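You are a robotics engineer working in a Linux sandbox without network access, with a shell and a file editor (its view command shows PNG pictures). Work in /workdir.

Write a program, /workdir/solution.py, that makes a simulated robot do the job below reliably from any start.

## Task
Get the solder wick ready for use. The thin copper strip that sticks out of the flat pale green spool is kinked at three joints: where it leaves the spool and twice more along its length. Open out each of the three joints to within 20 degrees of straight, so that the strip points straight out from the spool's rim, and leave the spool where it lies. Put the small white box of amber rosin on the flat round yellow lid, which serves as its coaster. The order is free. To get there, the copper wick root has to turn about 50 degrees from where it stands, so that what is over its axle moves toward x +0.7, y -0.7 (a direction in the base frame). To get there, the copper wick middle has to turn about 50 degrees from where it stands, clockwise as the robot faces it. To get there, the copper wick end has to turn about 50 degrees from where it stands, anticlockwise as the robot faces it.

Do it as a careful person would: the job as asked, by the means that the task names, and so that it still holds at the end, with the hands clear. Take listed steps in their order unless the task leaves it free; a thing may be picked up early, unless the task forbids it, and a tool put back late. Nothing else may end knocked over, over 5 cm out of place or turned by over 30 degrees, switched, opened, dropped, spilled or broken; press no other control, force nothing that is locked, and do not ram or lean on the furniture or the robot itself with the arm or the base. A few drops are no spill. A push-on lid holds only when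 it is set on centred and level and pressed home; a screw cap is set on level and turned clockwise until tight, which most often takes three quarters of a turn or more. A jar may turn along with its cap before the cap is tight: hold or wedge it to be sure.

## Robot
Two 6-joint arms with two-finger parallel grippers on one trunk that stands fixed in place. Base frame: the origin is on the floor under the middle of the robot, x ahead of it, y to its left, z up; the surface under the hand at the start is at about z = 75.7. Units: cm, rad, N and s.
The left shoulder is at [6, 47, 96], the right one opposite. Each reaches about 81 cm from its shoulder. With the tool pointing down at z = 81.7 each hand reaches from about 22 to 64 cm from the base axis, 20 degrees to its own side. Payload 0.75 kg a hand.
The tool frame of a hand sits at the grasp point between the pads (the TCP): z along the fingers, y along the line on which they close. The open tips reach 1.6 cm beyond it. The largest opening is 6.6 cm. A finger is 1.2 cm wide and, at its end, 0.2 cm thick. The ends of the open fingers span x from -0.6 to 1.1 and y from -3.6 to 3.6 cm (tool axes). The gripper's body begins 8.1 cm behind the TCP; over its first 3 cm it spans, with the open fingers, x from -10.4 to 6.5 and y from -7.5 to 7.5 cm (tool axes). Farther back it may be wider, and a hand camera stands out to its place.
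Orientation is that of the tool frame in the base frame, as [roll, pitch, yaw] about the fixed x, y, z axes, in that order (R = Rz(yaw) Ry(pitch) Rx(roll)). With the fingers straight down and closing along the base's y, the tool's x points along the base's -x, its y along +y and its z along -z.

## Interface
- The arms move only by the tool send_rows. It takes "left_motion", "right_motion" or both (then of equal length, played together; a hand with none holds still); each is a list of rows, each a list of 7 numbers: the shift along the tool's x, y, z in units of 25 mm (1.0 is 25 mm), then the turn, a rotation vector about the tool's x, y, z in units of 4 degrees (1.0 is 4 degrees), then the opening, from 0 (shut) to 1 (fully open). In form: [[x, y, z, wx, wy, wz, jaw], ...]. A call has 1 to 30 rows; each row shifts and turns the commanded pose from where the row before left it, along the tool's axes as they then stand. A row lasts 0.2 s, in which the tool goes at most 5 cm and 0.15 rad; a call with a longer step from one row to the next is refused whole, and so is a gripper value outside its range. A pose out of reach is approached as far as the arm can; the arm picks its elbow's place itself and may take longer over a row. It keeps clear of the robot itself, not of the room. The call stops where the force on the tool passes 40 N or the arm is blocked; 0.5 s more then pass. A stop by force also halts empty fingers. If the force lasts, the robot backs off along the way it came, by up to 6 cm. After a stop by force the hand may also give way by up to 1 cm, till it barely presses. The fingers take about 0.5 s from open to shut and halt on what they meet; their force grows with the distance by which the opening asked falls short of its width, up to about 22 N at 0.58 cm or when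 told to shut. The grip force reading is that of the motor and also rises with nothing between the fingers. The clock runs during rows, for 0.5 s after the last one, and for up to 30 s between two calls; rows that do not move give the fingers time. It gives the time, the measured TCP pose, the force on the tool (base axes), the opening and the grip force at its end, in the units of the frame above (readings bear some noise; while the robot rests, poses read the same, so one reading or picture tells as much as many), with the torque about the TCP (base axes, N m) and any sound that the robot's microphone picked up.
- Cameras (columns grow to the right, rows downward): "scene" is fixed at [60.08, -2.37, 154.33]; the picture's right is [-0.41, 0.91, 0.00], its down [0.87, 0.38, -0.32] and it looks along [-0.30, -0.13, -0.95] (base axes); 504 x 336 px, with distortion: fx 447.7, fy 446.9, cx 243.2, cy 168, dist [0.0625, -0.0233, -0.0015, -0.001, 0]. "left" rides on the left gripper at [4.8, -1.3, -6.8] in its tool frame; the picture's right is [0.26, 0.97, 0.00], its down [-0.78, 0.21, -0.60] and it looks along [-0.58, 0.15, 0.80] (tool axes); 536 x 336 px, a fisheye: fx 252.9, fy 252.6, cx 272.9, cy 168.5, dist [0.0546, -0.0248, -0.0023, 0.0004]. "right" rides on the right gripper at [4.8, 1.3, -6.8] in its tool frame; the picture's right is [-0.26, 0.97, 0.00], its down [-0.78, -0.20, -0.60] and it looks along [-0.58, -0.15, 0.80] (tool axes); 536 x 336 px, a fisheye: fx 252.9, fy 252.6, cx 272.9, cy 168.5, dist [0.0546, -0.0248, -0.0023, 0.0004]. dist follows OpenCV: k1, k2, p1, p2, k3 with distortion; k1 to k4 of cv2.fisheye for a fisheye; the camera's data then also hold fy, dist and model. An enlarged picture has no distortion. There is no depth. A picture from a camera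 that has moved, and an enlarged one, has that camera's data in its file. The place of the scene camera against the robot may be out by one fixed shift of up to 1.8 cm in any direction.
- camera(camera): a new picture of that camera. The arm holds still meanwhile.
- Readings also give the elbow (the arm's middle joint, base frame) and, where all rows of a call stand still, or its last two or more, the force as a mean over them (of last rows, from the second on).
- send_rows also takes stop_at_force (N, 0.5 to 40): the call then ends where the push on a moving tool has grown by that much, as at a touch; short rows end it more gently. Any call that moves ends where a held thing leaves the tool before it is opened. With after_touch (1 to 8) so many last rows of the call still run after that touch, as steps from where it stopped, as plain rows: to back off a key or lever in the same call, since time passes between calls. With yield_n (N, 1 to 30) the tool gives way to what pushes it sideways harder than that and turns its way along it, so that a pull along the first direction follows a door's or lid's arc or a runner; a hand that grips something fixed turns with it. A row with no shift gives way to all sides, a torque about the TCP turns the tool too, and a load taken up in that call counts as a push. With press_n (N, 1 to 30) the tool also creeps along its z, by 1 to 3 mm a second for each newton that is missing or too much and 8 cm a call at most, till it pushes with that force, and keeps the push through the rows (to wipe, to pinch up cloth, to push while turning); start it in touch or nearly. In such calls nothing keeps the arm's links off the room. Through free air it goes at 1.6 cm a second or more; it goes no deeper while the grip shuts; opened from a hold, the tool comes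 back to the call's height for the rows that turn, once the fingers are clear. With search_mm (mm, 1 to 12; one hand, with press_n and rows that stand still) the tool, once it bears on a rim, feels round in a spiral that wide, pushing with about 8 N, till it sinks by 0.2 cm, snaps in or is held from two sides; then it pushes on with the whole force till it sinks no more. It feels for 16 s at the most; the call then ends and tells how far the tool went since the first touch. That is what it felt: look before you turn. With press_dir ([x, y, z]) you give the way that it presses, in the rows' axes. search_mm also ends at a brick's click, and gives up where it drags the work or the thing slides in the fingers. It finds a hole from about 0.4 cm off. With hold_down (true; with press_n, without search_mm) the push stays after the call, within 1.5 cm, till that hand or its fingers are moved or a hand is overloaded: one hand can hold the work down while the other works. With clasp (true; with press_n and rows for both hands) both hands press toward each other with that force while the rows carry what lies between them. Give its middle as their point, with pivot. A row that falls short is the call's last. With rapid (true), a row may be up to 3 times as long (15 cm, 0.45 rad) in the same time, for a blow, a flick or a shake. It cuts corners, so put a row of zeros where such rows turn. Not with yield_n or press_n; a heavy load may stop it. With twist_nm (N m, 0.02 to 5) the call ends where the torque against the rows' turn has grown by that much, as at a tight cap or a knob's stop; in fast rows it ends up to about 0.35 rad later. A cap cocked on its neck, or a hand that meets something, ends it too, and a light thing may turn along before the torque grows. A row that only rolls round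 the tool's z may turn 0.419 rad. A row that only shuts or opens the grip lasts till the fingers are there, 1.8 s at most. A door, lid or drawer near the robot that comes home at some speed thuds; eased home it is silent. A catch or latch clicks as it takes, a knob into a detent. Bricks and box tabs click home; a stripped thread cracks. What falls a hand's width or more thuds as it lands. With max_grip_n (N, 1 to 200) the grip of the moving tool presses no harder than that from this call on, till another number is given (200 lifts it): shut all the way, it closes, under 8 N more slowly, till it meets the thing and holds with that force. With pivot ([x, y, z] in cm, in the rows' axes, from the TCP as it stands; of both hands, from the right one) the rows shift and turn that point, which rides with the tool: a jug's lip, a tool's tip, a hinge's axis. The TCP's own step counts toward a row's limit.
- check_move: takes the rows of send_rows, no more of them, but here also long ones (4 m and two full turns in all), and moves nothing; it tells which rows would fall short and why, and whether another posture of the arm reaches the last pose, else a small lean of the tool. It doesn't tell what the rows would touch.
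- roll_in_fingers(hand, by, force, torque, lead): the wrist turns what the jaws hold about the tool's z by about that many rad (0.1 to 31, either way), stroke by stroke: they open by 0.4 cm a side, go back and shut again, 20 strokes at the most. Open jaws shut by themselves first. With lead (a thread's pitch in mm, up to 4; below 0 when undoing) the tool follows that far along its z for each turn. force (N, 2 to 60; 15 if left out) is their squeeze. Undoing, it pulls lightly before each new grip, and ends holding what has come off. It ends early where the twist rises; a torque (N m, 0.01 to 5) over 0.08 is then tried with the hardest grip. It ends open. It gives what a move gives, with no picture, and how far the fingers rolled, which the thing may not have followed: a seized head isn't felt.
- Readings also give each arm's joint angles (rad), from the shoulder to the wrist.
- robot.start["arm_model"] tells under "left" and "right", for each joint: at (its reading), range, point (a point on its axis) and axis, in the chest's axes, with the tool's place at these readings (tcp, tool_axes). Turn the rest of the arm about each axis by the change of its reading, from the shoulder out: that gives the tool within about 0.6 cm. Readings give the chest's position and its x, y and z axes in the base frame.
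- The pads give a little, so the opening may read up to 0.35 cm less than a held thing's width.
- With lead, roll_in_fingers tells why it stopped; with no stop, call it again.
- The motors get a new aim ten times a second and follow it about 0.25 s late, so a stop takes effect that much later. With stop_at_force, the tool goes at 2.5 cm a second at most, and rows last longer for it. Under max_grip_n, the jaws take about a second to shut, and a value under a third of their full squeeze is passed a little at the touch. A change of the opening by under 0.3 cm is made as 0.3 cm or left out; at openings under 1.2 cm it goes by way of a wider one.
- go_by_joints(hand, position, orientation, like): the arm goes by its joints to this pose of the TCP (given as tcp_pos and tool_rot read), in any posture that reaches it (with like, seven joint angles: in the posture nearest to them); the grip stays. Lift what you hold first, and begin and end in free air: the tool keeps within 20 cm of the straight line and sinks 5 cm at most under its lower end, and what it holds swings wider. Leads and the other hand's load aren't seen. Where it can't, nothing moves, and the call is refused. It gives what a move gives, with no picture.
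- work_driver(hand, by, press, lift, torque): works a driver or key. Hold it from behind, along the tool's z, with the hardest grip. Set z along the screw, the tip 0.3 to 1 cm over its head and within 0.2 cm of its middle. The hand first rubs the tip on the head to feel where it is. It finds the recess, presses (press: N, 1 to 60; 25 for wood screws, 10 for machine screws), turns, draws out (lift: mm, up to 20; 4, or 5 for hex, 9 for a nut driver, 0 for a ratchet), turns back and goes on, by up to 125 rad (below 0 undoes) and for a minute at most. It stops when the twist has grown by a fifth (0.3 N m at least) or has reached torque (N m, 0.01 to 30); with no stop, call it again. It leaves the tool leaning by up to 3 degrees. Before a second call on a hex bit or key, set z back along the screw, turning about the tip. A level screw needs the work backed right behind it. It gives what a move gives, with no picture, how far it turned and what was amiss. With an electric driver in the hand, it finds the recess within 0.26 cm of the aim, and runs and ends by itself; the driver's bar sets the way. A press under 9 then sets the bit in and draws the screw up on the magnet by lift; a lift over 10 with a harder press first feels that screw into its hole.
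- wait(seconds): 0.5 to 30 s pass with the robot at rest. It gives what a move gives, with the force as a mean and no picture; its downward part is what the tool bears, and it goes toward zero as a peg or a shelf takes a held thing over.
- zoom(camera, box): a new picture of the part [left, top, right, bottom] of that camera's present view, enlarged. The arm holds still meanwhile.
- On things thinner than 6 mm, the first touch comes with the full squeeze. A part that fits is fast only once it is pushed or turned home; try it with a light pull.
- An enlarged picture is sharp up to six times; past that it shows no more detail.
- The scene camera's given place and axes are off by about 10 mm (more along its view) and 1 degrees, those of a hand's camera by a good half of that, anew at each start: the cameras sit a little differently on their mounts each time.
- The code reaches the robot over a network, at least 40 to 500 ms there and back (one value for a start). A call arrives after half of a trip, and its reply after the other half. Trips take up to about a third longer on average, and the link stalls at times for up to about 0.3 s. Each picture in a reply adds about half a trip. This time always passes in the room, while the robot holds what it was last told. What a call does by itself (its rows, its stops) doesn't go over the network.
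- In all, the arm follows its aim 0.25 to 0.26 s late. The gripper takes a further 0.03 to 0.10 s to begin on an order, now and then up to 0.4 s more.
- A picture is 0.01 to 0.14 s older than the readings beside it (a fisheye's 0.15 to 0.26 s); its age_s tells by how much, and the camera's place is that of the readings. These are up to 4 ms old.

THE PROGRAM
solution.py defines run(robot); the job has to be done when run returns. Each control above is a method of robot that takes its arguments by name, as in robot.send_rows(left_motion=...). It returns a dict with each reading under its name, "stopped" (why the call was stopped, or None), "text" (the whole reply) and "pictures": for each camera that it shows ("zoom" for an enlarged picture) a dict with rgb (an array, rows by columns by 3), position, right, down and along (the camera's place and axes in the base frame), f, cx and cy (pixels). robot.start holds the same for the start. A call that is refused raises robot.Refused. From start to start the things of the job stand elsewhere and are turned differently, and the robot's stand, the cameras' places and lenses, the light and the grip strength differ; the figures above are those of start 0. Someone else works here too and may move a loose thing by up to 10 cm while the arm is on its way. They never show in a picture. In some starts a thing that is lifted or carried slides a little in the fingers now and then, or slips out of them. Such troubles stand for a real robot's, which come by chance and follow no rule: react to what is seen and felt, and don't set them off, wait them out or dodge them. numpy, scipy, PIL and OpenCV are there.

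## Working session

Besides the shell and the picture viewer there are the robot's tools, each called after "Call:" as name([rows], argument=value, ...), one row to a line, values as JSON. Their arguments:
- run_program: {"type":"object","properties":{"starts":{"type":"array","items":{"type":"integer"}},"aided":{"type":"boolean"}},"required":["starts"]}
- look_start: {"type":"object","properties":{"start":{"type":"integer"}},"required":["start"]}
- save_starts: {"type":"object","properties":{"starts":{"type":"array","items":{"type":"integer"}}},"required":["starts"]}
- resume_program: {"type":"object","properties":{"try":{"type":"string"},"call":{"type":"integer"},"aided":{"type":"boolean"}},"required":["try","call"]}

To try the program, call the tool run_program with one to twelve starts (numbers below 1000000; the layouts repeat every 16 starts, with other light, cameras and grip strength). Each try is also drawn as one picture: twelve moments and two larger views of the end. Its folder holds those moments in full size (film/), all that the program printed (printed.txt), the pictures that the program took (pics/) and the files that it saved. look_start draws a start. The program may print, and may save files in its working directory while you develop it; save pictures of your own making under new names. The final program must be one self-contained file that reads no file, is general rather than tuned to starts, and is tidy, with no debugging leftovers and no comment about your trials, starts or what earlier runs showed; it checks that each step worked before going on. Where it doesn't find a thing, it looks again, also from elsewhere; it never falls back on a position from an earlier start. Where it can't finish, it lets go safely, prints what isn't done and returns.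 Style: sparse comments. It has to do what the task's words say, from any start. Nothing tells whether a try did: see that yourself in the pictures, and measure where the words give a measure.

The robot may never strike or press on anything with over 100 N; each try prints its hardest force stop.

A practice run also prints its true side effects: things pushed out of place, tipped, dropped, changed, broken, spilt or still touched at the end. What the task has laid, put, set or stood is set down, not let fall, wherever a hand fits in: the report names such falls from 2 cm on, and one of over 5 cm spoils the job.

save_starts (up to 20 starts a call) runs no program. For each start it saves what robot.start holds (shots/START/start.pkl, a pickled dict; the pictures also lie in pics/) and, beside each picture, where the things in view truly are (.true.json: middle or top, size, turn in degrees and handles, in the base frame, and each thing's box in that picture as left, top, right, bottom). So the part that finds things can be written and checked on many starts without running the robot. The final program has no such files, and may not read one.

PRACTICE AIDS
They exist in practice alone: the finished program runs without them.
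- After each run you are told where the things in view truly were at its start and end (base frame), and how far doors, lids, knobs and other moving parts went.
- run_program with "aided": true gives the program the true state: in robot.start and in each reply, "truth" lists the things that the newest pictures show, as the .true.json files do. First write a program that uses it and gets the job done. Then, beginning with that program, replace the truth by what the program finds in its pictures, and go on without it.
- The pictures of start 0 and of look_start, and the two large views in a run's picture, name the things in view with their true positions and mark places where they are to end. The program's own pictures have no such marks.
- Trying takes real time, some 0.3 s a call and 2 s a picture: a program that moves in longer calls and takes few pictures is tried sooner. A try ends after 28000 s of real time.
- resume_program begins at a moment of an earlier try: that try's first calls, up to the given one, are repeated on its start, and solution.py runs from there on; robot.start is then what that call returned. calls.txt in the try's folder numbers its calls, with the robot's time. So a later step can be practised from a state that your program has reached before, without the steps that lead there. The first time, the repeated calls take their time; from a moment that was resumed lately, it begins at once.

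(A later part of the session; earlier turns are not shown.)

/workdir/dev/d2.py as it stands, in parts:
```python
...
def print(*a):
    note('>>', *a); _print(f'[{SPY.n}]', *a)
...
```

```bash
cd /workdir/dev; cat p4.py p5.py
```

```text
# ---------------------------------------------------------------- arms
# A pose is [x, y, z, yaw, lean, roll] of the point between the fingertips. With all angles zero
# the fingers point down; a lean takes the wrist and the camera back against the yaw's heading.

TIP, TIP_HALF_WIDTH, FULL_OPENING = 1.6, 0.48, 6.6
GATE_HEIGHT = 9.0


def attitude(poses):
    poses = np.asarray(poses, float)
    angles = (poses[..., 3:] * (1, -1, 1)).reshape(-1, 3)
    axes = Rotation.from_euler("ZYX", angles, degrees=True).as_matrix() * (-1, 1, -1)
    return axes.reshape(poses.shape[:-1] + (3, 3))


def moved(poses, shift):
    poses = np.array(poses, float)
    poses[..., :3] += shift
    return poses


def backed(poses, height):
    """The poses drawn up by that much and back the way they lean, which keeps the work in view."""
    down = attitude(poses)[..., 2]
    return moved(poses, height * (0.7 * down / down[..., 2:] + 0.3 * UP))


def extent(change):
    """Size of a change of pose in cm, a turn counted by how far it swings the wrist."""
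    return np.linalg.norm(change[:3]) + 0.35 * np.abs(change[3:]).sum()


def gripper_outline(opening):
    """Points on the gripper's hull, in tool axes from between the fingertips."""
    corners = [(0.5 + 0.29 * up, opening / 2 + 0.15 + 0.42 * up, -up) for up in (0, 1, 2.2, 4, 6.6)]
    corners += [(2.5, y, -up) for y in (3.8, 7.6) for up in (8.8, 12)] + [(3, 3, -18), (3, 3, -22)]
    corners += [(-x, y, z) for x, y, z in corners]
    corners += [(-10.8, 3, -10.4), (-11.6, 3, -13), (-7, 3, -10.4), (-7, 3, -15.8),
                (5.7, 2.8, -8.6), (6.8, 2.8, -8.8), (6.8, 2.8, -11)]
    return np.array(corners + [(x, -y, z) for x, y, z in corners], float)


class Hand:
    """An arm and its camera. Its places are those of the scene camera: its readings less a shift."""

    def __init__(self, robot, side):
        self.robot, self.side = robot, side
        start = robot.start
        model = start["arm_model"][side]
        joints = np.array(model["point"], float)
        self.shoulder = start["chest position"] + joints[1] @ np.array(start["chest axes"])
        self.upper_arm = np.linalg.norm(joints[3] - joints[1])
        self.forearm = np.linalg.norm(joints[5] - joints[3])
        self.length = np.linalg.norm(model["tcp"] - joints[5]) + TIP
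        outward = np.sign(self.shoulder[1])
        self.rest = np.array([12, 19 * outward, 97, -35 * outward, 0, 0], float)
        self.lookout = np.array([30, 7 * outward, 90], float)
        self.shift, self.camera_offset = np.zeros(3), None
        self.read(start)
        self.aim, self.opening = self.pose.copy(), FULL_OPENING
        self.mounted = View(start["pictures"][side]), self.pose[:3].copy(), self.axes

    def read(self, reply):
        self.axes = Rotation.from_euler("xyz", reply[self.side + "_tool_rot"]).as_matrix()
        tips = reply[self.side + "_tcp_pos"] + TIP * self.axes[:, 2] - self.shift
        angles = Rotation.from_matrix(self.axes * (-1, 1, -1)).as_euler("ZYX", degrees=True)
        self.pose = self.unwound(np.concatenate([tips, angles * (1, -1, 1)]))
        self.width = reply[self.side + "_grip_width"]

    def align(self, error):
        """Takes up the difference between where this hand and the scene camera see a thing."""
        self.shift = self.shift + error
        self.pose, self.aim, self.rest, self.lookout, self.shoulder = (
            moved(place, -error) for place in (self.pose, self.aim, self.rest, self.lookout, self.shoulder))

    def unwound(self, poses):
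        """The same poses with the yaw counted the way that the wrist can turn to it."""
        poses = np.array(poses, float)
        span = poses[..., :3] - self.length * attitude(poses)[..., 2] - self.shoulder
        azimuth = bearing(span)
        poses[..., 3] = azimuth + wrap(poses[..., 3] - azimuth)
        return poses

    def posture(self, poses):
        """Points on the arm's hull, and a measure of how near the joints come to their limits."""
        axes = attitude(poses)
        wrist = poses[..., :3] - self.length * axes[..., 2]
        out = unit(wrist - self.shoulder)
        span = np.linalg.norm(wrist - self.shoulder, axis=-1)
        spare = self.upper_arm + self.forearm - span
        along = np.minimum((self.upper_arm**2 + span**2 - self.forearm**2) / (2 * span),
                           self.upper_arm - 0.01)[..., None]
        elbow = (self.shoulder + along * out
                 + np.sqrt(self.upper_arm**2 - along**2) * unit(UP - out * out[..., 2:]))
        forearm = unit(wrist - elbow)
        bend = angle_between(forearm, axes[..., 2])
        twist = angle_between(unit(np.cross(forearm, axes[..., 2])), axes[..., 1])
        strain = (0.5 * excess(3.6, spare)**2 + (excess(twist, 120) / 30)**2
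                  + (excess(25, bend) / 5)**2 + (excess(bend, 110) / 5)**2)
        hinge = unit(np.cross(UP, out))
        corner = elbow + 5.5 * np.cross(unit(elbow - self.shoulder), hinge)
        hull = [(point, 7) for point in (corner, (corner + elbow) / 2, elbow, elbow + 5 * forearm)]
        hull += [(elbow + part * (wrist - elbow), 2.5) for part in (0.33, 0.5, 0.67, 0.83, 1)]
        hull = [point + side * half * hinge for point, half in hull for side in (-1, 0, 1)]
        return np.stack(hull, -2), strain + 100 * ((spare < 1) | (twist > 166))

    def gate(self, poses):
        """Where the hand passes between travel and its work at that pose."""
        inward = unit((self.shoulder - poses[..., :3]) * (1, 1, 0))
        behind = unit(attitude(poses)[..., 0] * (1, 1, 0))
        return moved(backed(poses, BENCH + GATE_HEIGHT - poses[..., 2:3]), inward + 1.5 * behind)

    def move(self, *poses, opening=None, pace=2.8, rest=0):
        """Goes through the poses, by so many cm a row, and then stands still for some rows."""
        self.opening = self.opening if opening is None else opening
        path = [self.aim]
        for pose in poses:
            path += list(np.linspace(path[-1], pose, int(extent(pose - path[-1]) / pace) + 2)[1:])
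        path = np.array(path + path[-1:] * rest)
        axes = attitude(path)
        shifts = np.einsum("nij,ni->nj", axes[:-1], np.diff(path[:, :3] - TIP * axes[..., 2], axis=0))
        turns = Rotation.from_matrix(axes[:-1].transpose(0, 2, 1) @ axes[1:]).as_rotvec(degrees=True)
        jaw = np.full(len(turns), self.opening / FULL_OPENING)
        rows = np.column_stack([shifts / 2.5, turns / 4, jaw]).tolist()
        for first in range(0, len(rows), 30):
            reply = self.robot.send_rows(**{self.side + "_motion": rows[first:first + 30]})
            self.read(reply)
            self.aim = path[min(first + 30, len(rows))]
            if reply["stopped"] or np.linalg.norm(self.aim[:3] - self.pose[:3]) > 3.5:
                self.aim = self.pose.copy()
                raise Trouble(f"the {self.side} hand fell short: {reply['stopped']}")

    def go(self, pose, **how):
        """Moves so that the fingertips, which trail their aim, get to the pose."""
        self.move(moved(pose, self.aim[:3] - self.pose[:3]), **how)

    def glide(self, pose, step=0.7, within=0.6):
        """Goes to the pose in short steps, each of which makes up for the last one's lag."""
        start = np.concatenate([self.pose[:3], self.aim[3:]])
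        for point in np.linspace(start, pose, int(extent(pose - start) / step) + 2)[1:]:
            self.go(point, pace=1.3)
        for _ in range(3):
            if np.linalg.norm(pose[:3] - self.pose[:3]) > within:
                self.go(pose, pace=1.3)

    def touch_down(self, pose):
        """Sinks toward the pose, and on below it, till something bears the hand; then lets up."""
        start, step = self.pose[:3], 0.25
        drop, free_lag = max(start[2] - pose[2], 0.1), self.pose[2] - self.aim[2] + 1.7
        while self.pose[2] > pose[2] - 2.5:
            height = self.pose[2]
            point = start + (pose[:3] - start) * np.clip((start[2] - height + step) / drop, 0, 1)
            point += self.aim[:3] - self.pose[:3]
            self.move(np.array([*point[:2], self.aim[2] - step, *pose[3:]]))
            lag = self.pose[2] - self.aim[2]
            if height - self.pose[2] > 0.6 * step:
                free_lag = lag
            elif lag > free_lag + (1.2 if self.pose[2] > pose[2] + 0.1 else 0.65):
                self.move(moved(self.aim, (lag - free_lag + 0.5) * self.upward()))
                return
        raise Trouble(f"the {self.side} hand met nothing where it went down")

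    def upward(self):
        """The way that the shoulder alone lifts the tips; aimed straight up, they drag toward it."""
        span = self.pose[:3] - self.shoulder
        return UP - span * (1, 1, 0) * span[2] / (span[:2] @ span[:2])

    def rise(self, height):
        """Goes straight up; the aim has to lead by the joints' friction before the tips follow."""
        start = self.pose[:3]
        for _ in range(12):
            risen = self.pose[2] - start[2]
            if risen > height - 0.2:
                return
            step = 0.5 * self.upward() if risen < 0.3 else min(height - risen, 1.5) * UP
            self.move(moved(self.aim, step + (start - self.pose[:3]) * (1, 1, 0)))

    def park(self):
        if self.pose[2] < BENCH + GATE_HEIGHT - 2.5:
            self.rise(1.5)
            self.move(moved(self.gate(self.aim), 1.5 * UP), pace=2)
        if extent(self.aim - self.rest) > 0.1:
            self.move(self.rest)

    def face(self, point):
        """Turns the camera from the lookout so that it sees the point between the open fingers."""
        way = point - self.lookout
        lean = np.degrees(np.arctan2(np.hypot(*way[:2]), -way[2])) - 30
        pose = self.unwound([*self.lookout, bearing(way), lean, 0])
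        self.move(pose, opening=FULL_OPENING, rest=2)

    def look(self, centre, radius, load=None):
        """An enlarged picture of what lies within the radius of that point."""
        first, tips, axes = self.mounted
        box = first.frame(tips + axes @ self.axes.T @ (centre - self.pose[:3]), radius)
        return self.view(self.robot.zoom(camera=self.side, box=box)["pictures"]["zoom"], load)

    def view(self, picture, load=None):
        offset = np.zeros(3) if self.camera_offset is None else self.camera_offset
        view = View(picture, self.axes @ offset - self.shift, self.pose[:3])
        inner = self.width / 2 - 0.08
        finger = [(x * (0.55 + 0.27 * up), y, 0.05 - up) for up in (0, 5.5) for x in (-1, 1)
                  for y in (inner, inner + 0.26 + 0.36 * up)]
        for part in (finger, np.multiply(finger, (1, -1, 1)), *([] if load is None else [load])):
            view.hide(self.pose[:3] + part @ self.axes.T)
        return view

    def find_own_tips(self, backdrop):
        """Measures where the camera truly sits, from the dark fingertips against the bench."""
        xs, ys = np.arange(-3, 3, 0.02), np.arange(-6, 6, 0.02)
        plane = np.stack(np.broadcast_arrays(xs[:, None], ys, 0.0), -1)
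        brightest, found = 0.0, np.full(3, np.inf)
        for aside in ((-3, 0, 0), (-1, 4, 0), (-2, -4, 0), (3, 1, 0), (-5, 7, 0), (-5, -7, 0)):
            self.face(backdrop + aside)
            view = self.look(self.pose[:3], 5.8)
            colour = sample(view.colour, view.pixels(self.pose[:3] + plane @ self.axes.T))
            brightest = np.maximum(brightest, colour.max(-1))
            camera = (view.at - self.pose[:3]) @ self.axes
            before, found = found, camera_offset(brightest, xs, ys, camera, self.width)
            if np.linalg.norm(found - before) < 0.08:
                self.camera_offset = found
                return
        raise Trouble(f"the {self.side} camera does not show the fingertips clearly")


def camera_offset(light, xs, ys, camera, opening):
    """How far the camera is off its given place, from a picture redrawn in the fingertips' plane."""
    dark = cv2.morphologyEx((light < 0.55).astype(np.uint8), cv2.MORPH_OPEN, np.ones((3, 3)))
    _, labels = cv2.connectedComponents(dark)
    fronts, insides = [], []
    for side in (-1, 1):
        roots = labels[:20, side * ys > 3.5]
        if not roots.any():
            return np.full(3, np.nan)
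        rows, columns = np.nonzero(labels == np.bincount(roots[roots > 0]).argmax())
        fronts.append(xs[rows.max()])
        insides.append(side * np.min(side * ys[columns[xs[rows] > fronts[-1] - 1.2]]))
    scale = (insides[1] - insides[0]) / opening
    if not 0.75 < scale < 1.3 or abs(fronts[1] - fronts[0]) > 0.3:
        return np.full(3, np.nan)
    seen = np.array([np.mean(fronts) - TIP_HALF_WIDTH * scale, np.mean(insides), 0])
    return -camera - (seen - camera) / scale


# ---------------------------------------------------------------- plans

PRESS_MARKS = (2.1, 3.2, 4.3)
GRIP_HEIGHT, GRIP_DEPTH = 1.45, 0.7
CARRY_HEIGHT = 2.4
RELAY_COST, HOPELESS = 5.0, 60.0


class Room:
    """Distance maps and heights of all that stands on the bench."""

    def __init__(self, chart, cabinet, mat, things):
        self.chart, self.things, self.solids = chart, things, {}
        self.microscope = [(mat + a, mat + b, radius) for a, b, radius in MICROSCOPE]
        beside_mat = chart.points[..., 1] - mat[1]
        self.solids["mat"] = ((beside_mat - 1.0).astype(np.float32), MAT_HEIGHT, 0.0)
        self.solids["clutter"] = ((beside_mat + 3.0).astype(np.float32), CLUTTER_HEIGHT, 0.0)
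        if cabinet.any():
            outside, inside = (cv2.distanceTransform(mask.astype(np.uint8), cv2.DIST_L2, 5)
                               for mask in (~cabinet, cabinet))
            self.solids["cabinet"] = ((outside - inside) * chart.cell, CABINET_HEIGHT, 0.5)
        spool, box = things["spool"], things["box"]
        strip = Thing(spool.place(STRIP_ROOT + (STRIP_LENGTHS.sum() / 2, 0, 0)), spool.yaw)
        self.add("spool", spool, (0, 0), SPOOL_RADIUS, SPOOL_HEIGHT)
        self.add("strip", strip, (STRIP_LENGTHS.sum() / 2, 0), 0.1, strip_joints(spool.kinks)[:, 2].max())
        self.add("lid", things["lid"], (0, 0), LID_RADIUS, LID_HEIGHT)
        self.add("box", box, BOX_SIZE[:2] / 2, 0, box.at[2] - BENCH + BOX_SIZE[2])

    def add(self, name, thing, half, radius, height):
        out = np.abs(((self.chart.points - thing.at) @ turn("z", thing.yaw))[..., :2]) - half
        field = np.linalg.norm(np.maximum(out, 0), axis=-1) + np.minimum(out.max(-1), 0) - radius
        self.solids[name] = (field.astype(np.float32), height, 0.0)

    def gap(self, name, points):
        field, height, doubt = self.solids[name]
        beside, over = self.chart.read(field, points), points[..., 2] - BENCH - height
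        return np.where((beside > 0) & (over > 0), np.hypot(beside, over), np.maximum(beside, over)) - doubt

    def microscope_gap(self, points):
        gaps = []
        for a, b, radius in self.microscope:
            part = np.clip((points - a) @ (b - a) / np.sum((b - a)**2), 0, 1)[..., None]
            gaps.append(np.linalg.norm(points - a - part * (b - a), axis=-1) - radius)
        return np.min(gaps, axis=0)

    def cost(self, hand, poses, outline, touching=()):
        """How badly each pose strains the arm or crowds what stands about."""
        arm, cost = hand.posture(poses)
        points = poses[..., None, :3] + outline @ np.swapaxes(attitude(poses), -1, -2)
        margin = 0.5 + 0.13 * np.linalg.norm(outline, axis=-1)
        high = outline[:, 2] < -3
        cost = cost + 4 * excess(margin[high], points[..., high, 2] - BENCH).max(-1)**2
        for name in self.solids.keys() - set(touching):
            cost = cost + excess(margin, self.gap(name, points)).max(-1)**2
        gap = self.microscope_gap(np.concatenate([arm, points[..., high, :]], -2)).min(-1)
        return cost + 0.7 * excess(3.5, gap)**2

    def cost_of_visit(self, hand, poses, outline, touching):
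        """The worst cost on the way from the hand's rest down to each pose."""
        gates = hand.gate(poses)
        way = [gates + part * (hand.rest - gates) for part in (0.3, 0.15, 0)] + [backed(poses, 3), poses]
        return self.cost(hand, np.stack(way), outline, touching).max(0)


def posed(hand, points, angles):
    return hand.unwound(np.concatenate(np.broadcast_arrays(points, angles), -1))


def plan_press(room, hands):
    """Cost, hand and angles for pressing on the strip with the edge of the shut tips across it."""
    spool = room.things["spool"]
    spots = spool.place(along_strip((0, 0, 0), PRESS_MARKS[::2]))
    choices = grid((-90, 90), (-24, -12, 0, 12, 24), range(-10, 26, 5), range(-30, 31, 6))
    side, askew, lean, roll = choices.T
    angles = np.column_stack([spool.yaw + side + askew, lean, roll])
    options = []
    for hand in hands:
        poses = posed(hand, spots[:, None], angles)
        cost = room.cost_of_visit(hand, poses, gripper_outline(0), ["strip"])
        cost = cost.max(0) + (askew / 25)**2 + (lean / 13)**2 + (roll / 25)**2
        options.append((cost.min(), hand, poses[0, cost.argmin(), 3:] - (spool.yaw, 0, 0)))
    return min(options, key=lambda option: option[0])


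class Grip:
    """A way to hold the box: the hand's turn against it and its lean."""

    def __init__(self, hand, across, askew, lean):
        self.hand, self.across, self.lean = hand, across + askew, lean
        self.width = BOX_SIZE[1] if across % 180 == 0 else BOX_SIZE[0]
        self.opening = min(self.width + 3.2, FULL_OPENING)
        self.cost = ((self.width > BOX_SIZE[1]) + (lean / (40 if lean > 0 else 20))**2
                     + (excess(lean, 33) / 7)**2 + abs(askew) / 10 * self.width / BOX_SIZE[1])

    def pose(self, at, yaw):
        """The hand's pose where the box stands there with that heading."""
        angles = np.stack(np.broadcast_arrays(yaw + self.across, self.lean, 0.0), -1)
        pose = posed(self.hand, at + GRIP_HEIGHT * UP, angles)
        return moved(pose, GRIP_DEPTH * attitude(pose)[..., 2])

    def load(self):
        """Points on the hull of the held box, in tool axes, with room for it to slide."""
        pose = self.pose(np.zeros(3), 0.0)
        corners = grid((-0.55, 0, 0.55), (-0.6, 0.6), (-0.1, 1)) * BOX_SIZE
        return (corners - pose[:3]) @ attitude(pose)

    def cost_at(self, room, at, yaw, touching):
        return room.cost_of_visit(self.hand, self.pose(at, yaw), gripper_outline(self.opening), touching)

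    def route(self, room, start, at, tried=4):
        """Cost and poses of the best way to carry the box from the hand's pose to that spot."""
        yaws = np.arange(0.0, 360, 7.5)
        ends = self.pose(at, yaws)
        costs = self.cost_at(room, at, yaws, ["box", "lid"]) + ((ends[:, 3] - start[3]) / 120)**2
        level = self.pose((BENCH + CARRY_HEIGHT) * UP, 0.0)[2]
        outline, options = np.vstack([gripper_outline(self.width), self.load()]), []
        for k in np.argsort(costs)[:tried]:
            for back, higher in ((0, 0), (4, 0), (8, 0), (0, 2), (6, 2)):
                way = np.array([start, moved((start + ends[k]) / 2, (-back, 0, 0)), ends[k]])
                way[:, 2] = level + higher
                poses = np.linspace(way[:2], way[1:], 5)
                cost = room.cost(self.hand, poses, outline, ["box"]).max()
                options.append((costs[k] + 0.5 * cost + 0.05 * back + 0.5 * higher, way))
        return min(options, key=lambda option: option[0])


def relay_spot(room, hands):
    """A free place among the things that both arms reach with ease."""
    corners = np.array([thing.at for thing in room.things.values()])
    low, high = corners.min(0) - (3, 1, 0), corners.max(0) + (0, 1, 0)
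    spots = grid(np.arange(low[0], high[0]), np.arange(low[1], high[1]), [BENCH])
    free = np.min([room.gap(name, spots) for name in room.solids], axis=0)
    far = np.max([np.linalg.norm(spots - hand.shoulder, axis=1) for hand in hands], axis=0)
    return spots[np.argmin(far + 3 * excess(5.5, free)**2)]


def plan_box(room, hands):
    """Cost, hand, grip and target of the box's next move: to the lid, or within the other arm's reach."""
    box, lid = room.things["box"], room.things["lid"]
    choices = itertools.product(hands, (0, 90, 180, 270), (0, -8, 8, -16, 16), range(-12, 46, 3))
    grips = [Grip(*choice) for choice in choices]
    picks = [grip.cost + grip.cost_at(room, box.at, box.yaw, ["box"]) for grip in grips]
    targets = [(0, lid.at + LID_HEIGHT * UP)]
    relay = relay_spot(room, hands)
    if apart(relay, box.at) > 5:
        targets.append((RELAY_COST, relay))
    best = (HOPELESS, None, None, None)
    for extra, target in targets:
        for k in np.argsort(picks):
            if picks[k] + extra >= best[0]:
                break
            grip = grips[k]
            cost = picks[k] + extra + grip.route(room, grip.pose(box.at, box.yaw), target, 1)[0]
            if cost < best[0]:
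                best = (cost, grip.hand, grip, target)
    return best
```

```bash
cd /workdir/dev; cat p6.py d2.py; cat rs.py st.py
```

```text
# ---------------------------------------------------------------- job

ROUNDS = 16
ANY_YAW = 90.0
MOVED = 3.0
CROWDED = 8.0
CENTRED, ON_LID = 1.1, 2.0
STRAIGHT, FLAT_KINKS = 20.0, np.array([-4.0, 2.0, 0.0])


class Job:
    def __init__(self, robot):
        self.robot = robot
        self.hands = [Hand(robot, side) for side in ("left", "right")]
        self.things, self.fixtures, self.room = {}, None, None
        self.straight_at = None
        self.placings = 0

    def undone(self):
        left = []
        if self.straight_at is None:
            left.append("straighten the strip")
        if self.box_error() > ON_LID:
            left.append("put the box on the lid")
        return left

    def box_error(self):
        return apart(self.things["box"].at, self.things["lid"].at) if self.things else np.inf

    def work(self):
        """Takes stock and does one step; True once nothing is left to do."""
        self.survey()
        box_done = self.box_error() < (CENTRED if self.placings < 2 else ON_LID)
        if self.straight_at is None:
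            cost, hand, angles = self.choose(plan_press)
            if cost < CROWDED or box_done or plan_box(self.room, self.hands)[0] > cost + CROWDED:
                self.straighten(hand, angles)
                return False
        elif box_done:
            return True
        self.move_box(*self.choose(plan_box)[1:])
        return False

    def clear(self):
        """Takes both hands away, the lower one first."""
        for hand in sorted(self.hands, key=lambda hand: hand.pose[2]):
            if hand.opening == 0 and hand.width > 1:
                hand.touch_down(moved(hand.aim, hand.pose[:3] - hand.aim[:3] - 3 * UP))
                hand.move(opening=min(hand.width + 2, FULL_OPENING), rest=3)
            hand.park()

    # ------------------------------------------------------------ looking

    def survey(self):
        self.clear()
        scene = View(self.robot.camera(camera="scene")["pictures"]["scene"])

        def look(centre, radius):
            return View(self.robot.zoom(camera="scene", box=scene.frame(centre, radius))["pictures"]["zoom"])

        before, found, spots = self.things, {}, spot_things(scene)
        for name in MODELS:
            for spot in (spots[name], before[name].at if name in before else None):
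                if spot is not None and found.get(name) is None:
                    found[name] = self.examine(look, name, spot, found)
            found[name] = found.get(name) or self.look_round(name, found)
        self.things = found
        if self.fixtures is None:
            chart = Chart(scene, (47, 0, BENCH), (37, 50), 0.25)
            self.fixtures = chart, find_cabinet(chart, found), find_mat(chart, found)
        spool = found["spool"]
        if self.straight_at is not None and apart(self.straight_at, spool.place(strip_joints((0, 0, 0))[3])) > 2.5:
            self.straight_at = None
        # From above, the kinks cannot be told; a strip not known to lie flat is given its full height.
        spool.kinks = np.array([50, -50, 50]) if self.straight_at is None else FLAT_KINKS
        self.room = Room(*self.fixtures, found)

    @staticmethod
    def examine(look, name, spot, found):
        """Measures a thing of which only the rough place is known."""
        raised = name == "box" and apart(spot, found["lid"].at) < LID_RADIUS + 0.7
        thing = sight(look, name, Thing([*spot[:2], BENCH + LID_HEIGHT * raised]), 1.2, ANY_YAW)
        if thing is None or thing.clarity < 0.4:
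            return None
        raised = name == "box" and apart(thing.at, found["lid"].at) < LID_RADIUS
        thing.at[2] = BENCH + LID_HEIGHT * raised
        return thing

    def look_round(self, name, found):
        """Seeks with the hands' cameras what the scene camera does not show."""
        for hand in self.hands:
            points = grid((45, 58), np.sign(hand.lookout[1]) * np.array([0, 12]), [BENCH])
            if hand.camera_offset is None:
                self.calibrate(hand, found.get("spool"), points[0])
            for point in points:
                hand.face(point)
                picture = self.robot.camera(camera=hand.side)["pictures"][hand.side]
                spot = spot_things(hand.view(picture))[name]
                thing = None if spot is None else self.examine(hand.look, name, spot, found)
                if thing is not None:
                    hand.park()
                    return thing
            hand.park()
        raise Trouble(f"no camera shows the {name}")

    @staticmethod
    def calibrate(hand, spool, backdrop):
        hand.find_own_tips(backdrop)
        seen = spool and sight(hand.look, "spool", spool, 1.8, 5)
        if seen and apart(seen.at, spool.at) < 1.5 * MOVED:
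            hand.align(seen.at - spool.at)

    def choose(self, planner):
        """The planner's choice, made with the chosen hand's camera calibrated."""
        while True:
            plan = planner(self.room, self.hands)
            cost, hand = plan[:2]
            if cost >= HOPELESS:
                raise Trouble("neither hand can get there safely")
            if hand.camera_offset is not None:
                return plan
            self.calibrate(hand, self.things["spool"], self.things["spool"].at)
            hand.park()

    def meet(self, hand, name, pose, opening):
        """Brings the hand to its gate and aligns it on the thing, unless that was moved meanwhile."""
        known = self.things[name]
        hand.move(hand.gate(pose), opening=opening, rest=2)
        seen = sight(hand.look, name, known, 1.1, 6)
        if seen is None or apart(seen.at, known.at) > MOVED:
            raise Trouble(f"the {name} is no longer where it was")
        hand.align(seen.at - known.at)
        return Thing(known.at, seen.yaw if seen.clarity > 0.8 else known.yaw, known.kinks)

    @staticmethod
    def follow(hand, name, known, doubt, look=None):
        hand.move(rest=1)
        seen = sight(look or hand.look, name, known, doubt, 4)
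        if seen is None:
            raise Trouble(f"the {hand.side} camera lost the {name}")
        return seen

    # ------------------------------------------------------------ strip

    def straighten(self, hand, angles):
        """Presses the strip down on the bench, joint by joint, till it is seen to be straight."""
        def pose_at(spool, kinks, mark):
            return posed(hand, spool.place(along_strip(kinks, mark)), angles + (spool.yaw, 0, 0))

        def inspect(spool):
            views = []
            for mark, ahead, height in ((2.8, 1.4, 5.0), (3.8, 2.5, 6.5), (1.6, 0.5, 7.5)):
                pose = pose_at(spool, (0, 0, 0), mark)
                hand.glide(moved(backed(pose, height), ahead * heading(pose[3])), step=3, within=1.0)
                views.append(self.follow(hand, "spool", spool, 0.7))
                if views[-1].clarity > 0.86:
                    break
            spool = max(views, key=lambda seen: seen.clarity)
            if spool.clarity < 0.55:
                raise Trouble("the strip does not show clearly")
            return spool

        spool = self.things["spool"]
        spool = inspect(self.meet(hand, "spool", pose_at(spool, (0, 0, 0), PRESS_MARKS[1]), 0))
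        for _ in range(6):
            if np.abs(spool.kinks - FLAT_KINKS).max() < 12:
                break
            mark = PRESS_MARKS[np.argmax(strip_joints(spool.kinks)[1:, 2] * (3, 1.5, 1))]
            start, end = pose_at(spool, spool.kinks, mark), pose_at(spool, (0, 0, 0), mark)
            hand.glide(moved(start, 1.5 * UP), step=1.5)
            hand.glide(moved(start, 0.5 * UP), within=0.3)
            hand.touch_down(end)
            hand.rise(1.5)
            spool = inspect(spool)
        if np.abs(spool.kinks).max() > STRAIGHT - 3:
            raise Trouble(f"the strip is still kinked by {np.abs(spool.kinks).max():.0f} degrees")
        self.straight_at = spool.place(strip_joints((0, 0, 0))[3])

    # ------------------------------------------------------------ box

    def move_box(self, hand, grip, target):
        box = self.things["box"]
        box = self.meet(hand, "box", grip.pose(box.at, box.yaw), grip.opening)
        for height in (4.5, 2.8):
            hand.glide(backed(grip.pose(box.at, box.yaw), height), step=2.5)
            box = self.follow(hand, "box", box, 0.5)
        pick = grip.pose(box.at, box.yaw)
        hand.glide(pick, within=0.3)
        hand.move(opening=0, rest=4)
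        if abs(hand.width - grip.width) > 0.45:
            hand.move(opening=grip.opening, rest=3)
            raise Trouble("the fingers did not close on the box")

        way = grip.route(self.room, pick, target)[1]
        hand.rise(way[0, 2] - hand.pose[2])
        self.carry(hand, grip, way[1:])
        end = grip.pose(target, way[2, 3] - grip.across)
        if target[2] > BENCH:
            hand.move(rest=1)
            lid = sight(lambda *area: hand.look(*area, grip.load()), "lid", self.things["lid"], 1.0, 0)
            if lid is None:
                self.carry(hand, grip, way[1::-1])
                self.set_down(hand, grip, pick)
                raise Trouble("the lid is no longer where it was")
            end = moved(end, lid.at - self.things["lid"].at)
            self.placings += 1
        self.set_down(hand, grip, end)

    @staticmethod
    def carry(hand, grip, way):
        for pose in way:
            hand.glide(pose, step=4)
            if hand.width < grip.width - 0.6:
                raise Trouble("the box slipped out of the fingers")

    def set_down(self, hand, grip, pose):
        self.carry(hand, grip, [np.array([*pose[:2], max(hand.pose[2], pose[2] + 1), *pose[3:]])])
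        hand.touch_down(pose)
        hand.move(opening=grip.opening, rest=3)
        hand.rise(1.5)
        hand.glide(backed(pose, 3.5), step=1.5, within=1.0)


def run(robot):
    job = Job(robot)
    for _ in range(ROUNDS):
        try:
            if job.work():
                print("The strip is straight and the box stands on the lid.")
                return
        except (Trouble, robot.Refused) as trouble:
            print(f"Looking again: {trouble}")
    try:
        job.survey()
    except (Trouble, robot.Refused) as trouble:
        print(f"No last look: {trouble}")
    print("Not done:", ", ".join(job.undone()) or "nothing")


# dev: logging only
import pickle
np.set_printoptions(precision=2, suppress=True, linewidth=160)
LOG, TRUTH, LINES, STEPS = [], {}, [], []
NAMES = {'spool': 'solder wick spool', 'lid': 'flux tub lid', 'box': 'rosin box'}


class Spy:
    def __init__(self, robot):
        self.r, self.start, self.Refused, self.n, self.clock, self.force = robot, robot.start, robot.Refused, 0, 0, None
    def __getattr__(self, n):
        f = getattr(self.r, n)
        def g(**k):
            r = f(**k); self.n += 1; self.clock = r.get('clock', self.clock)
            tr = r.get('truth') or []
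            if isinstance(tr, dict): tr = tr.get('things', tr)
            for t in tr: TRUTH[t['name']] = t
            if n == 'send_rows':
                self.force = r[list(k)[0].split('_')[0] + '_contact_force']
                if r['stopped']: note('STOP', r['stopped'])
            if r.get('pictures'): self.last = list(r['pictures'].values())[0]
            return r
        return g


def note(*a):
    LINES.append(f'{SPY.n:3d} ' + ' '.join(f'{x:.2f}' if isinstance(x, (float, np.floating)) else str(x) for x in a))


_sight = sight
def sight(look, name, guess, doubt, yaw_doubt):
    views = []
    def spy(*a):
        views.append(look(*a)); return views[0]
    r = _sight(spy, name, guess, doubt, yaw_doubt); v = views[0]
    LOG.append(dict(n=SPY.n, name=name, pic=SPY.last, at=v.at, pivot=v.pivot, hidden=np.packbits(v.hidden), guess=dict(guess.__dict__), doubt=doubt, yaw_doubt=yaw_doubt, result=r and dict(r.__dict__)))
    tk = [TRUTH.get('copper wick ' + n, {}).get('now') for n in ('root', 'middle', 'end')] if TRUTH and name == 'spool' and v.pivot is not None else ''
    if r is None: note('sight', len(LOG) - 1, name, 'scene' if v.pivot is None else 'hand', 'NONE')
    else: note('sight', len(LOG) - 1, name, *(['scene', r.at, round(r.yaw)] if v.pivot is None else ['hand', r.at - guess.at, round(wrap(r.yaw - guess.yaw))]), *([r.clarity, r.kinks.round(0), tk] if name == 'spool' and v.pivot is not None else []))
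    return r


def traced(cls, name, say):
    f = getattr(cls, name)
    def g(self, *a, **k):
        r = f(self, *a, **k); note(name, *say(self, a, r)); return r
    setattr(cls, name, g)

traced(Hand, 'touch_down', lambda h, a, r: [h.pose[:3] - a[0][:3], 'lag', h.pose[2] - h.aim[2], 'F', SPY.force, 'w', h.width])
traced(Hand, 'align', lambda h, a, r: [h.side, a[0], h.shift])
traced(Job, 'choose', lambda j, a, r: [r[0], r[1].side, *([r[2]] if len(r) == 3 else [r[2].width, r[2].across, r[2].lean, r[3]])])
_move = Hand.move
def move(self, *p, **k):
    _move(self, *p, **k)
    STEPS.append((SPY.n, self.side, self.pose + [*self.shift, 0, 0, 0], self.aim + [*self.shift, 0, 0, 0], np.array(SPY.force), self.width, self.upper_arm + self.forearm - np.linalg.norm(self.pose[:3] - self.length * self.axes[:, 2] - self.shoulder)))
    if k.get('rest') == 4: note('grasp', self.width, self.pose[:3] - self.goal[:3])
Hand.move = move
_glide = Hand.glide
def glide(self, pose, **k):
    self.goal = pose; _glide(self, pose, **k)
    if k.get('within') == 0.3: note('glide', self.pose[:3] - pose[:3])
Hand.glide = glide
_print = print
def print(*a):
    note('>>', *a); _print(f'[{SPY.n}]', *a)
_run = run
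def run(robot):
    global SPY
    SPY = Spy(robot); del LOG[:], LINES[:], STEPS[:]
    try:
        _run(SPY)
    finally:
        top = max(STEPS, key=lambda s: np.linalg.norm(s[4])); note('max force', top[0], top[4], 'spare', top[6]); pickle.dump(STEPS, open('steps.pkl', 'wb'))
        pickle.dump(LOG, open('log.pkl', 'wb')); open('trace.txt', 'w').write('\n'.join(LINES) + '\n')
import sys,re,glob,pickle,numpy as np
np.set_printoptions(precision=1, suppress=True, linewidth=200)
for d in sorted(glob.glob(f'/workdir/runs/{sys.argv[1]}*_start*'),key=lambda d:(d.split('/')[-1][:3],int(d.split('start')[-1]))):
    try: L=pickle.load(open(d+'/log.pkl','rb')); T=open(d+'/trace.txt').read().splitlines()
    except Exception as e: print(d,e); continue
    sc=lambda n:[l['result'] for l in L if l['name']==n and l['pivot'] is None and l['result']]
    sp,lid,box=sc('spool'),sc('lid'),sc('box')
    k=[l['result'] for l in L if l['name']=='spool' and l['pivot'] is not None and l['result'] and l['doubt']<1]
    al=[np.hypot(*map(float,re.findall(r'-?\d+\.\d*',t.split('[')[1])[:2])) for t in T if ' align ' in t]
    print(d.split('/')[-1],'spool %.1f/%.0f lid %.1f off %.1f'%(np.linalg.norm(sp[-1]['at']-sp[0]['at']),sp[-1]['yaw']-sp[0]['yaw'],np.linalg.norm(lid[-1]['at']-lid[0]['at']),np.linalg.norm((box[-1]['at']-lid[-1]['at'])[:2])),
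      'kinks',k[-1]['kinks'].round(0) if k else None,'looks',len(k),'touch',sum('touch_down' in t for t in T),'align',np.array(al),'F %.0f'%np.linalg.norm(list(map(float,re.findall(r'-?\d+\.\d*',T[-1].split('[')[1].split(']')[0])))),'spare',T[-1].split()[-1],'NONE',sum('NONE' in t for t in T))
import sys,pickle,glob,numpy as np
np.set_printoptions(precision=2, suppress=True, linewidth=160, sign=' ', floatmode='fixed')
S=pickle.load(open(f'/workdir/runs/{sys.argv[1]}/steps.pkl','rb'))
for rng in sys.argv[2:]:
    a,b=map(int,rng.split('-')); p0=None
    for n,side,p,aim,F,w,spare in S:
        if a<=n<=b:
            if p0 is None: p0=p; print(side,p,'spare %.1f'%spare)
            print(n,(p-p0)[:3],(p-aim)[3:].round(1).tolist(),'lag',(p-aim)[:3],'F',F.round(0).astype(int).tolist())
```

```bash
cd /workdir/dev; python3 rs.py 016; cat ../runs/016_start101/trace.txt; ls ../runs/016_start101 ../runs/016_start101/pics | head -60
```

```text
016_start100 spool 0.7/-1 lid 0.4 off 0.1 kinks [-7.  4.  3.] looks 3 touch 3 align [1.1 0.8 0.6] F 29 spare 4.03 NONE 0
016_start101 spool 0.8/-2 lid 0.0 off 17.2 kinks [-8.  5.  2.] looks 3 touch 3 align [2.6 1.9 0.9 0.2] F 28 spare 5.00 NONE 1
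016_start102 spool 0.6/-6 lid 0.2 off 0.2 kinks [-6.  2.  4.] looks 3 touch 3 align [0.6 1.  0.7] F 34 spare 2.89 NONE 0
016_start103 spool 0.7/-2 lid 0.4 off 0.2 kinks [-7.  3.  4.] looks 3 touch 3 align [0.6 1.  0.7 0.2] F 33 spare 2.56 NONE 0
016_start104 spool 0.2/0 lid 0.2 off 0.2 kinks [-10.  10.  -0.] looks 3 touch 3 align [1.5 0.3 0.8] F 34 spare 4.49 NONE 0
016_start105 spool 2.9/-1 lid 0.2 off 0.4 kinks [-10.  12.  -2.] looks 5 touch 5 align [1.  0.3 0.5] F 27 spare 6.56 NONE 0
  4 sight 0 spool scene [ 47.54 -11.72  75.  ] -46
  5 sight 1 lid scene [56.41 -6.05 75.  ] 0
  6 sight 2 box scene [ 57.76 -20.88  75.  ] 72
 18 >> Looking again: the right camera does not show the fingertips clearly
 21 sight 3 spool scene [ 47.54 -11.72  75.  ] -46
 22 sight 4 lid scene [56.41 -6.05 75.  ] 0
 23 sight 5 box scene [ 57.76 -20.88  75.  ] 72
 35 >> Looking again: the right camera does not show the fingertips clearly
 38 sight 6 spool scene [ 47.54 -11.72  75.  ] -46
 39 sight 7 lid scene [56.41 -6.05 75.  ] 0
 40 sight 8 box scene [ 57.76 -20.88  75.  ] 72
 52 >> Looking again: the right camera does not show the fingertips clearly
 55 sight 9 spool scene [ 47.54 -11.72  75.  ] -46
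 56 sight 10 lid scene [56.41 -6.05 75.  ] 0
 57 sight 11 box scene [ 57.76 -20.88  75.  ] 72
 69 >> Looking again: the right camera does not show the fingertips clearly
 72 sight 12 spool scene [ 47.54 -11.72  75.  ] -46
 73 sight 13 lid scene [56.41 -6.05 75.  ] 0
 74 sight 14 box scene [ 57.76 -20.88  75.  ] 72
 86 >> Looking again: the right camera does not show the fingertips clearly
 89 sight 15 spool scene [ 47.54 -11.72  75.  ] -46
 90 sight 16 lid scene [56.41 -6.05 75.  ] 0
 91 sight 17 box scene [ 57.76 -20.88  75.  ] 72
103 >> Looking again: the right camera does not show the fingertips clearly
106 sight 18 spool scene [ 47.54 -11.72  75.  ] -46
107 sight 19 lid scene [56.41 -6.05 75.  ] 0
108 sight 20 box scene [ 57.76 -20.88  75.  ] 73
120 >> Looking again: the right camera does not show the fingertips clearly
123 sight 21 spool scene [ 47.54 -11.72  75.  ] -46
124 sight 22 lid scene [56.41 -6.05 75.  ] 0
125 sight 23 box scene [ 57.76 -20.87  75.  ] 73
137 >> Looking again: the right camera does not show the fingertips clearly
140 sight 24 spool scene [ 47.54 -11.72  75.  ] -46
141 sight 25 lid scene [56.41 -6.05 75.  ] 0
142 sight 26 box scene [ 57.76 -20.88  75.  ] 72
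154 >> Looking again: the right camera does not show the fingertips clearly
157 sight 27 spool scene [ 47.54 -11.72  75.  ] -46
158 sight 28 lid scene [56.41 -6.05 75.  ] 0
159 sight 29 box scene [ 57.76 -20.88  75.  ] 72
171 >> Looking again: the right camera does not show the fingertips clearly
174 sight 30 spool scene [ 47.54 -11.72  75.  ] -46
175 sight 31 lid scene [56.41 -6.05 75.  ] 0
176 sight 32 box scene [ 57.8  -20.81  75.  ] 73
188 >> Looking again: the right camera does not show the fingertips clearly
191 sight 33 spool scene [ 47.54 -11.72  75.  ] -46
192 sight 34 lid scene [56.41 -6.05 75.  ] 0
193 sight 35 box scene [ 57.76 -20.88  75.  ] 73
205 >> Looking again: the right camera does not show the fingertips clearly
208 sight 36 spool scene [ 47.54 -11.72  75.  ] -46
209 sight 37 lid scene [56.41 -6.05 75.  ] 0
210 sight 38 box scene [ 57.78 -20.85  75.  ] 74
222 >> Looking again: the right camera does not show the fingertips clearly
225 sight 39 spool scene [ 47.54 -11.72  75.  ] -46
226 sight 40 lid scene [56.41 -6.05 75.  ] 0
227 sight 41 box scene [ 57.76 -20.88  75.  ] 72
234 sight 42 spool hand [-0.94  2.46  0.11] 4 0.88 [ 48. -53.  56.] 
234 align right [-0.94  2.46  0.11] [-0.94  2.46  0.11]
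235 choose 0.21 right [90.  5. -6.]
237 sight 43 spool hand [ 1.53 -1.15 -0.14] -4 0.05 [ 80. -61.  14.] 
237 align right [ 1.53 -1.15 -0.14] [ 0.59  1.31 -0.03]
242 sight 44 spool hand [-0.97  0.02  0.27] 3 0.89 [ 46. -61.  66.] 
249 glide [0.   0.07 0.08]
266 touch_down [ 0.34  0.07 -0.3 ] lag -0.51 F [-16.1, -13.1, 3.6] w 0.00
276 sight 45 spool hand [0.15 0.51 0.02] -2 0.93 [-9.  7. 56.] 
283 glide [0.1  0.08 0.22]
295 touch_down [ 0.31  0.16 -0.11] lag -0.50 F [-16.7, -11.8, 1.8] w 0.00
303 sight 46 spool hand [0.41 0.13 0.  ] 0 0.96 [-8.  5.  2.] 
309 sight 47 spool scene [ 48.08 -11.18  75.  ] -48
310 sight 48 lid scene [56.41 -6.05 75.  ] 0
311 sight 49 box scene [ 57.77 -20.84  75.  ] 73
311 choose 2.16 right 4.80 270 36 [56.41 -6.05 75.9 ]
313 sight 50 box hand [-0.56  0.7   0.33] 5
313 align right [-0.56  0.7   0.33] [0.03 2.   0.3 ]
318 sight 51 box hand [-0.08 -0.16  0.06] -1
321 sight 52 box hand [-0.03 -0.09 -0.02] 0
326 glide [ 0.04  0.02 -0.02]
327 grasp 4.77 [ 0.21  0.09 -0.02]
331 >> Looking again: the right hand fell short: None
341 touch_down [0.33 0.38 3.64] lag 1.16 F [-7.3, -5.2, -2.5] w 4.77
350 sight 53 spool scene [ 48.08 -11.18  75.  ] -48
351 sight 54 lid scene [56.41 -6.05 75.  ] 0
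352 sight 55 box scene [ 58.07 -20.4   75.  ] 73
352 choose 2.66 right 4.80 270 36 [56.41 -6.05 75.9 ]
354 sight 56 box hand [-0.1  -0.17 -0.  ] 5
354 align right [-0.1  -0.17 -0.  ] [-0.07  1.83  0.3 ]
360 sight 57 box hand NONE
360 >> Looking again: the right camera lost the box
371 sight 58 spool scene [ 48.08 -11.18  75.  ] -48
372 sight 59 lid scene [56.41 -6.05 75.  ] 0
373 sight 60 box scene [ 50.16 -22.09  75.  ] 58
373 >> Not done: put the box on the lid
373 max force 277 [20.9 17.5 -3.8] spare 5.00
../runs/016_start101:
calls.txt
film
film.png
log.pkl
pics
printed.txt
solution.py
steps.pkl
trace.txt

../runs/016_start101/pics:
000_left.json
000_left.png
000_right.json
000_right.png
000_scene.json
000_scene.png
004_scene.json
004_scene.png
005_zoom.json
005_zoom.png
006_zoom.json
006_zoom.png
007_zoom.json
007_zoom.png
010_zoom.json
010_zoom.png
012_zoom.json
012_zoom.png
015_zoom.json
015_zoom.png
017_zoom.json
017_zoom.png
020_zoom.json
020_zoom.png
022_zoom.json
022_zoom.png
025_scene.json
025_scene.png
026_zoom.json
026_zoom.png
027_zoom.json
027_zoom.png
028_zoom.json
028_zoom.png
031_zoom.json
031_zoom.png
033_zoom.json
033_zoom.png
036_zoom.json
036_zoom.png
038_zoom.json
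038_zoom.png
041_zoom.json
041_zoom.png
043_zoom.json
043_zoom.png
046_scene.json
046_scene.png
```

```bash
cd /workdir/dev; cat ../runs/016_start105/trace.txt
```

```text
  4 sight 0 spool scene [42.4   4.94 75.  ] -44
  5 sight 1 lid scene [51.26 11.02 75.  ] 0
  6 sight 2 box scene [50.06  3.04 75.  ] -105
 11 sight 3 spool hand [-0.31 -0.93  0.25] 0 0.00 [ 25. -15.  15.] 
 11 align left [-0.31 -0.93  0.25] [-0.31 -0.93  0.25]
 12 choose 0.52 left [-90.   0.  18.]
 15 sight 4 spool hand [-0.04  0.34 -0.12] -3 0.95 [ 54. -55.  56.] 
 15 align left [-0.04  0.34 -0.12] [-0.35 -0.59  0.13]
 20 sight 5 spool hand [ 0.11 -0.1  -0.05] -1 0.94 [ 50. -53.  58.] 
 24 glide [ 0.    0.02 -0.11]
 36 touch_down [ 0.01  0.01 -0.33] lag 0.31 F [-8.4, 10.6, 3.6] w 0.00
 46 sight 6 spool hand [-0.64  0.74  0.  ] 0 0.93 [ 23. -57.  35.] 
 53 glide [ 0.07 -0.04 -0.07]
 60 touch_down [-0.08  0.08 -0.36] lag -0.21 F [-6.8, 8.7, 0.8] w 0.00
 69 sight 7 spool hand [-0.87  0.83  0.04] -1 0.89 [ 24. -60.  39.] 
 76 glide [ 0.1   0.03 -0.06]
 83 touch_down [-0.02 -0.07 -0.37] lag -0.04 F [-8.7, 10.7, 2.4] w 0.00
 92 sight 8 spool hand [-0.51  0.53 -0.02] -1 0.94 [-10.  10.  41.] 
 97 glide [ 0.12 -0.02  0.08]
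106 touch_down [-0.14  0.1  -0.37] lag 0.01 F [-6.3, 10.2, 2.2] w 0.00
115 sight 9 spool hand [-0.15 -0.03  0.01] 0 0.95 [-10.  12.  -2.] 
122 sight 10 spool scene [40.28  6.93 75.  ] -45
123 sight 11 lid scene [51.27 11.02 75.  ] 0
124 sight 12 box scene [50.07  3.04 75.  ] -106
124 choose 1.65 left 4.80 90 30 [51.27 11.02 75.9 ]
126 sight 13 box hand [ 0.45  0.09 -0.03] -5
126 align left [ 0.45  0.09 -0.03] [ 0.1 -0.5  0.1]
132 sight 14 box hand [ 0.04 -0.33 -0.03] 3
136 sight 15 box hand [0.01 0.07 0.01] 0
141 glide [0.04 0.1  0.09]
142 grasp 4.78 [0.17 0.   0.12]
154 sight 16 lid hand [ 0.   -0.21  0.11] 0
175 touch_down [ 0.05 -0.02 -0.07] lag 0.01 F [-6.4, 7.2, 2.3] w 4.78
190 sight 17 spool scene [40.28  6.93 75.  ] -45
191 sight 18 lid scene [51.42 10.84 75.  ] 0
192 sight 19 box scene [51.11 11.02 75.9 ] -95
192 >> The strip is straight and the box stands on the lid.
192 max force 149 [ 16.1 -20.4  -8. ] spare 6.56
```

```bash
cd /workdir/dev; cat mont.py; cat tu.py; python3 - <<'E'
import cv2,numpy as np
d='/workdir/runs/016_start101/pics/'
ims=[cv2.imread(d+n+'.png') for n in ('010_zoom','012_zoom','015_zoom','017_zoom','020_zoom','022_zoom')]
print([i.shape for i in ims])
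ims=[cv2.resize(i,(500,int(500*i.shape[0]/i.shape[1]))) for i in ims]
cv2.imwrite('/tmp/m.png',np.vstack([np.hstack(ims[:3]),np.hstack(ims[3:])]))
E
```

```text
import sys, cv2, numpy as np
# mont.py out cols scale files...
out, cols, sc = sys.argv[1], int(sys.argv[2]), float(sys.argv[3])
ims=[]
for f in sys.argv[4:]:
    im=cv2.imread(f)
    if im is None: continue
    im=cv2.resize(im,None,fx=sc,fy=sc,interpolation=cv2.INTER_AREA if sc<1 else cv2.INTER_CUBIC)
    p=f.split('/'); lab=(p[-3].split('_')[-1]+' ' if len(p)>2 else '')+p[-1][:-4]
    cv2.putText(im,lab,(3,14),0,0.5,(0,0,255),1); ims.append(im)
H=max(i.shape[0] for i in ims); W=max(i.shape[1] for i in ims)
rows=(len(ims)+cols-1)//cols
M=np.zeros((rows*H,cols*W,3),np.uint8)
for k,i in enumerate(ims): M[k//cols*H:k//cols*H+i.shape[0],k%cols*W:k%cols*W+i.shape[1]]=i
cv2.imwrite(out,M)
import sys,json,pickle,glob,os; sys.path.insert(0,'/workdir/dev')
import numpy as np
np.set_printoptions(precision=2, suppress=True, linewidth=160)
N={'spool':'solder wick spool','lid':'flux tub lid','box':'rosin box'}
def truth(s): return {t['name']:t for t in json.load(open(f'/workdir/shots/{s%16}/pics/000_scene.true.json'))['things']}
def start(s): return pickle.load(open(f'/workdir/shots/{s}/start.pkl','rb'))
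SHOTS=sorted(int(d) for d in os.listdir('/workdir/shots'))
[(536, 536, 3), (536, 536, 3), (536, 536, 3), (536, 536, 3), (536, 536, 3), (536, 536, 3)]
```

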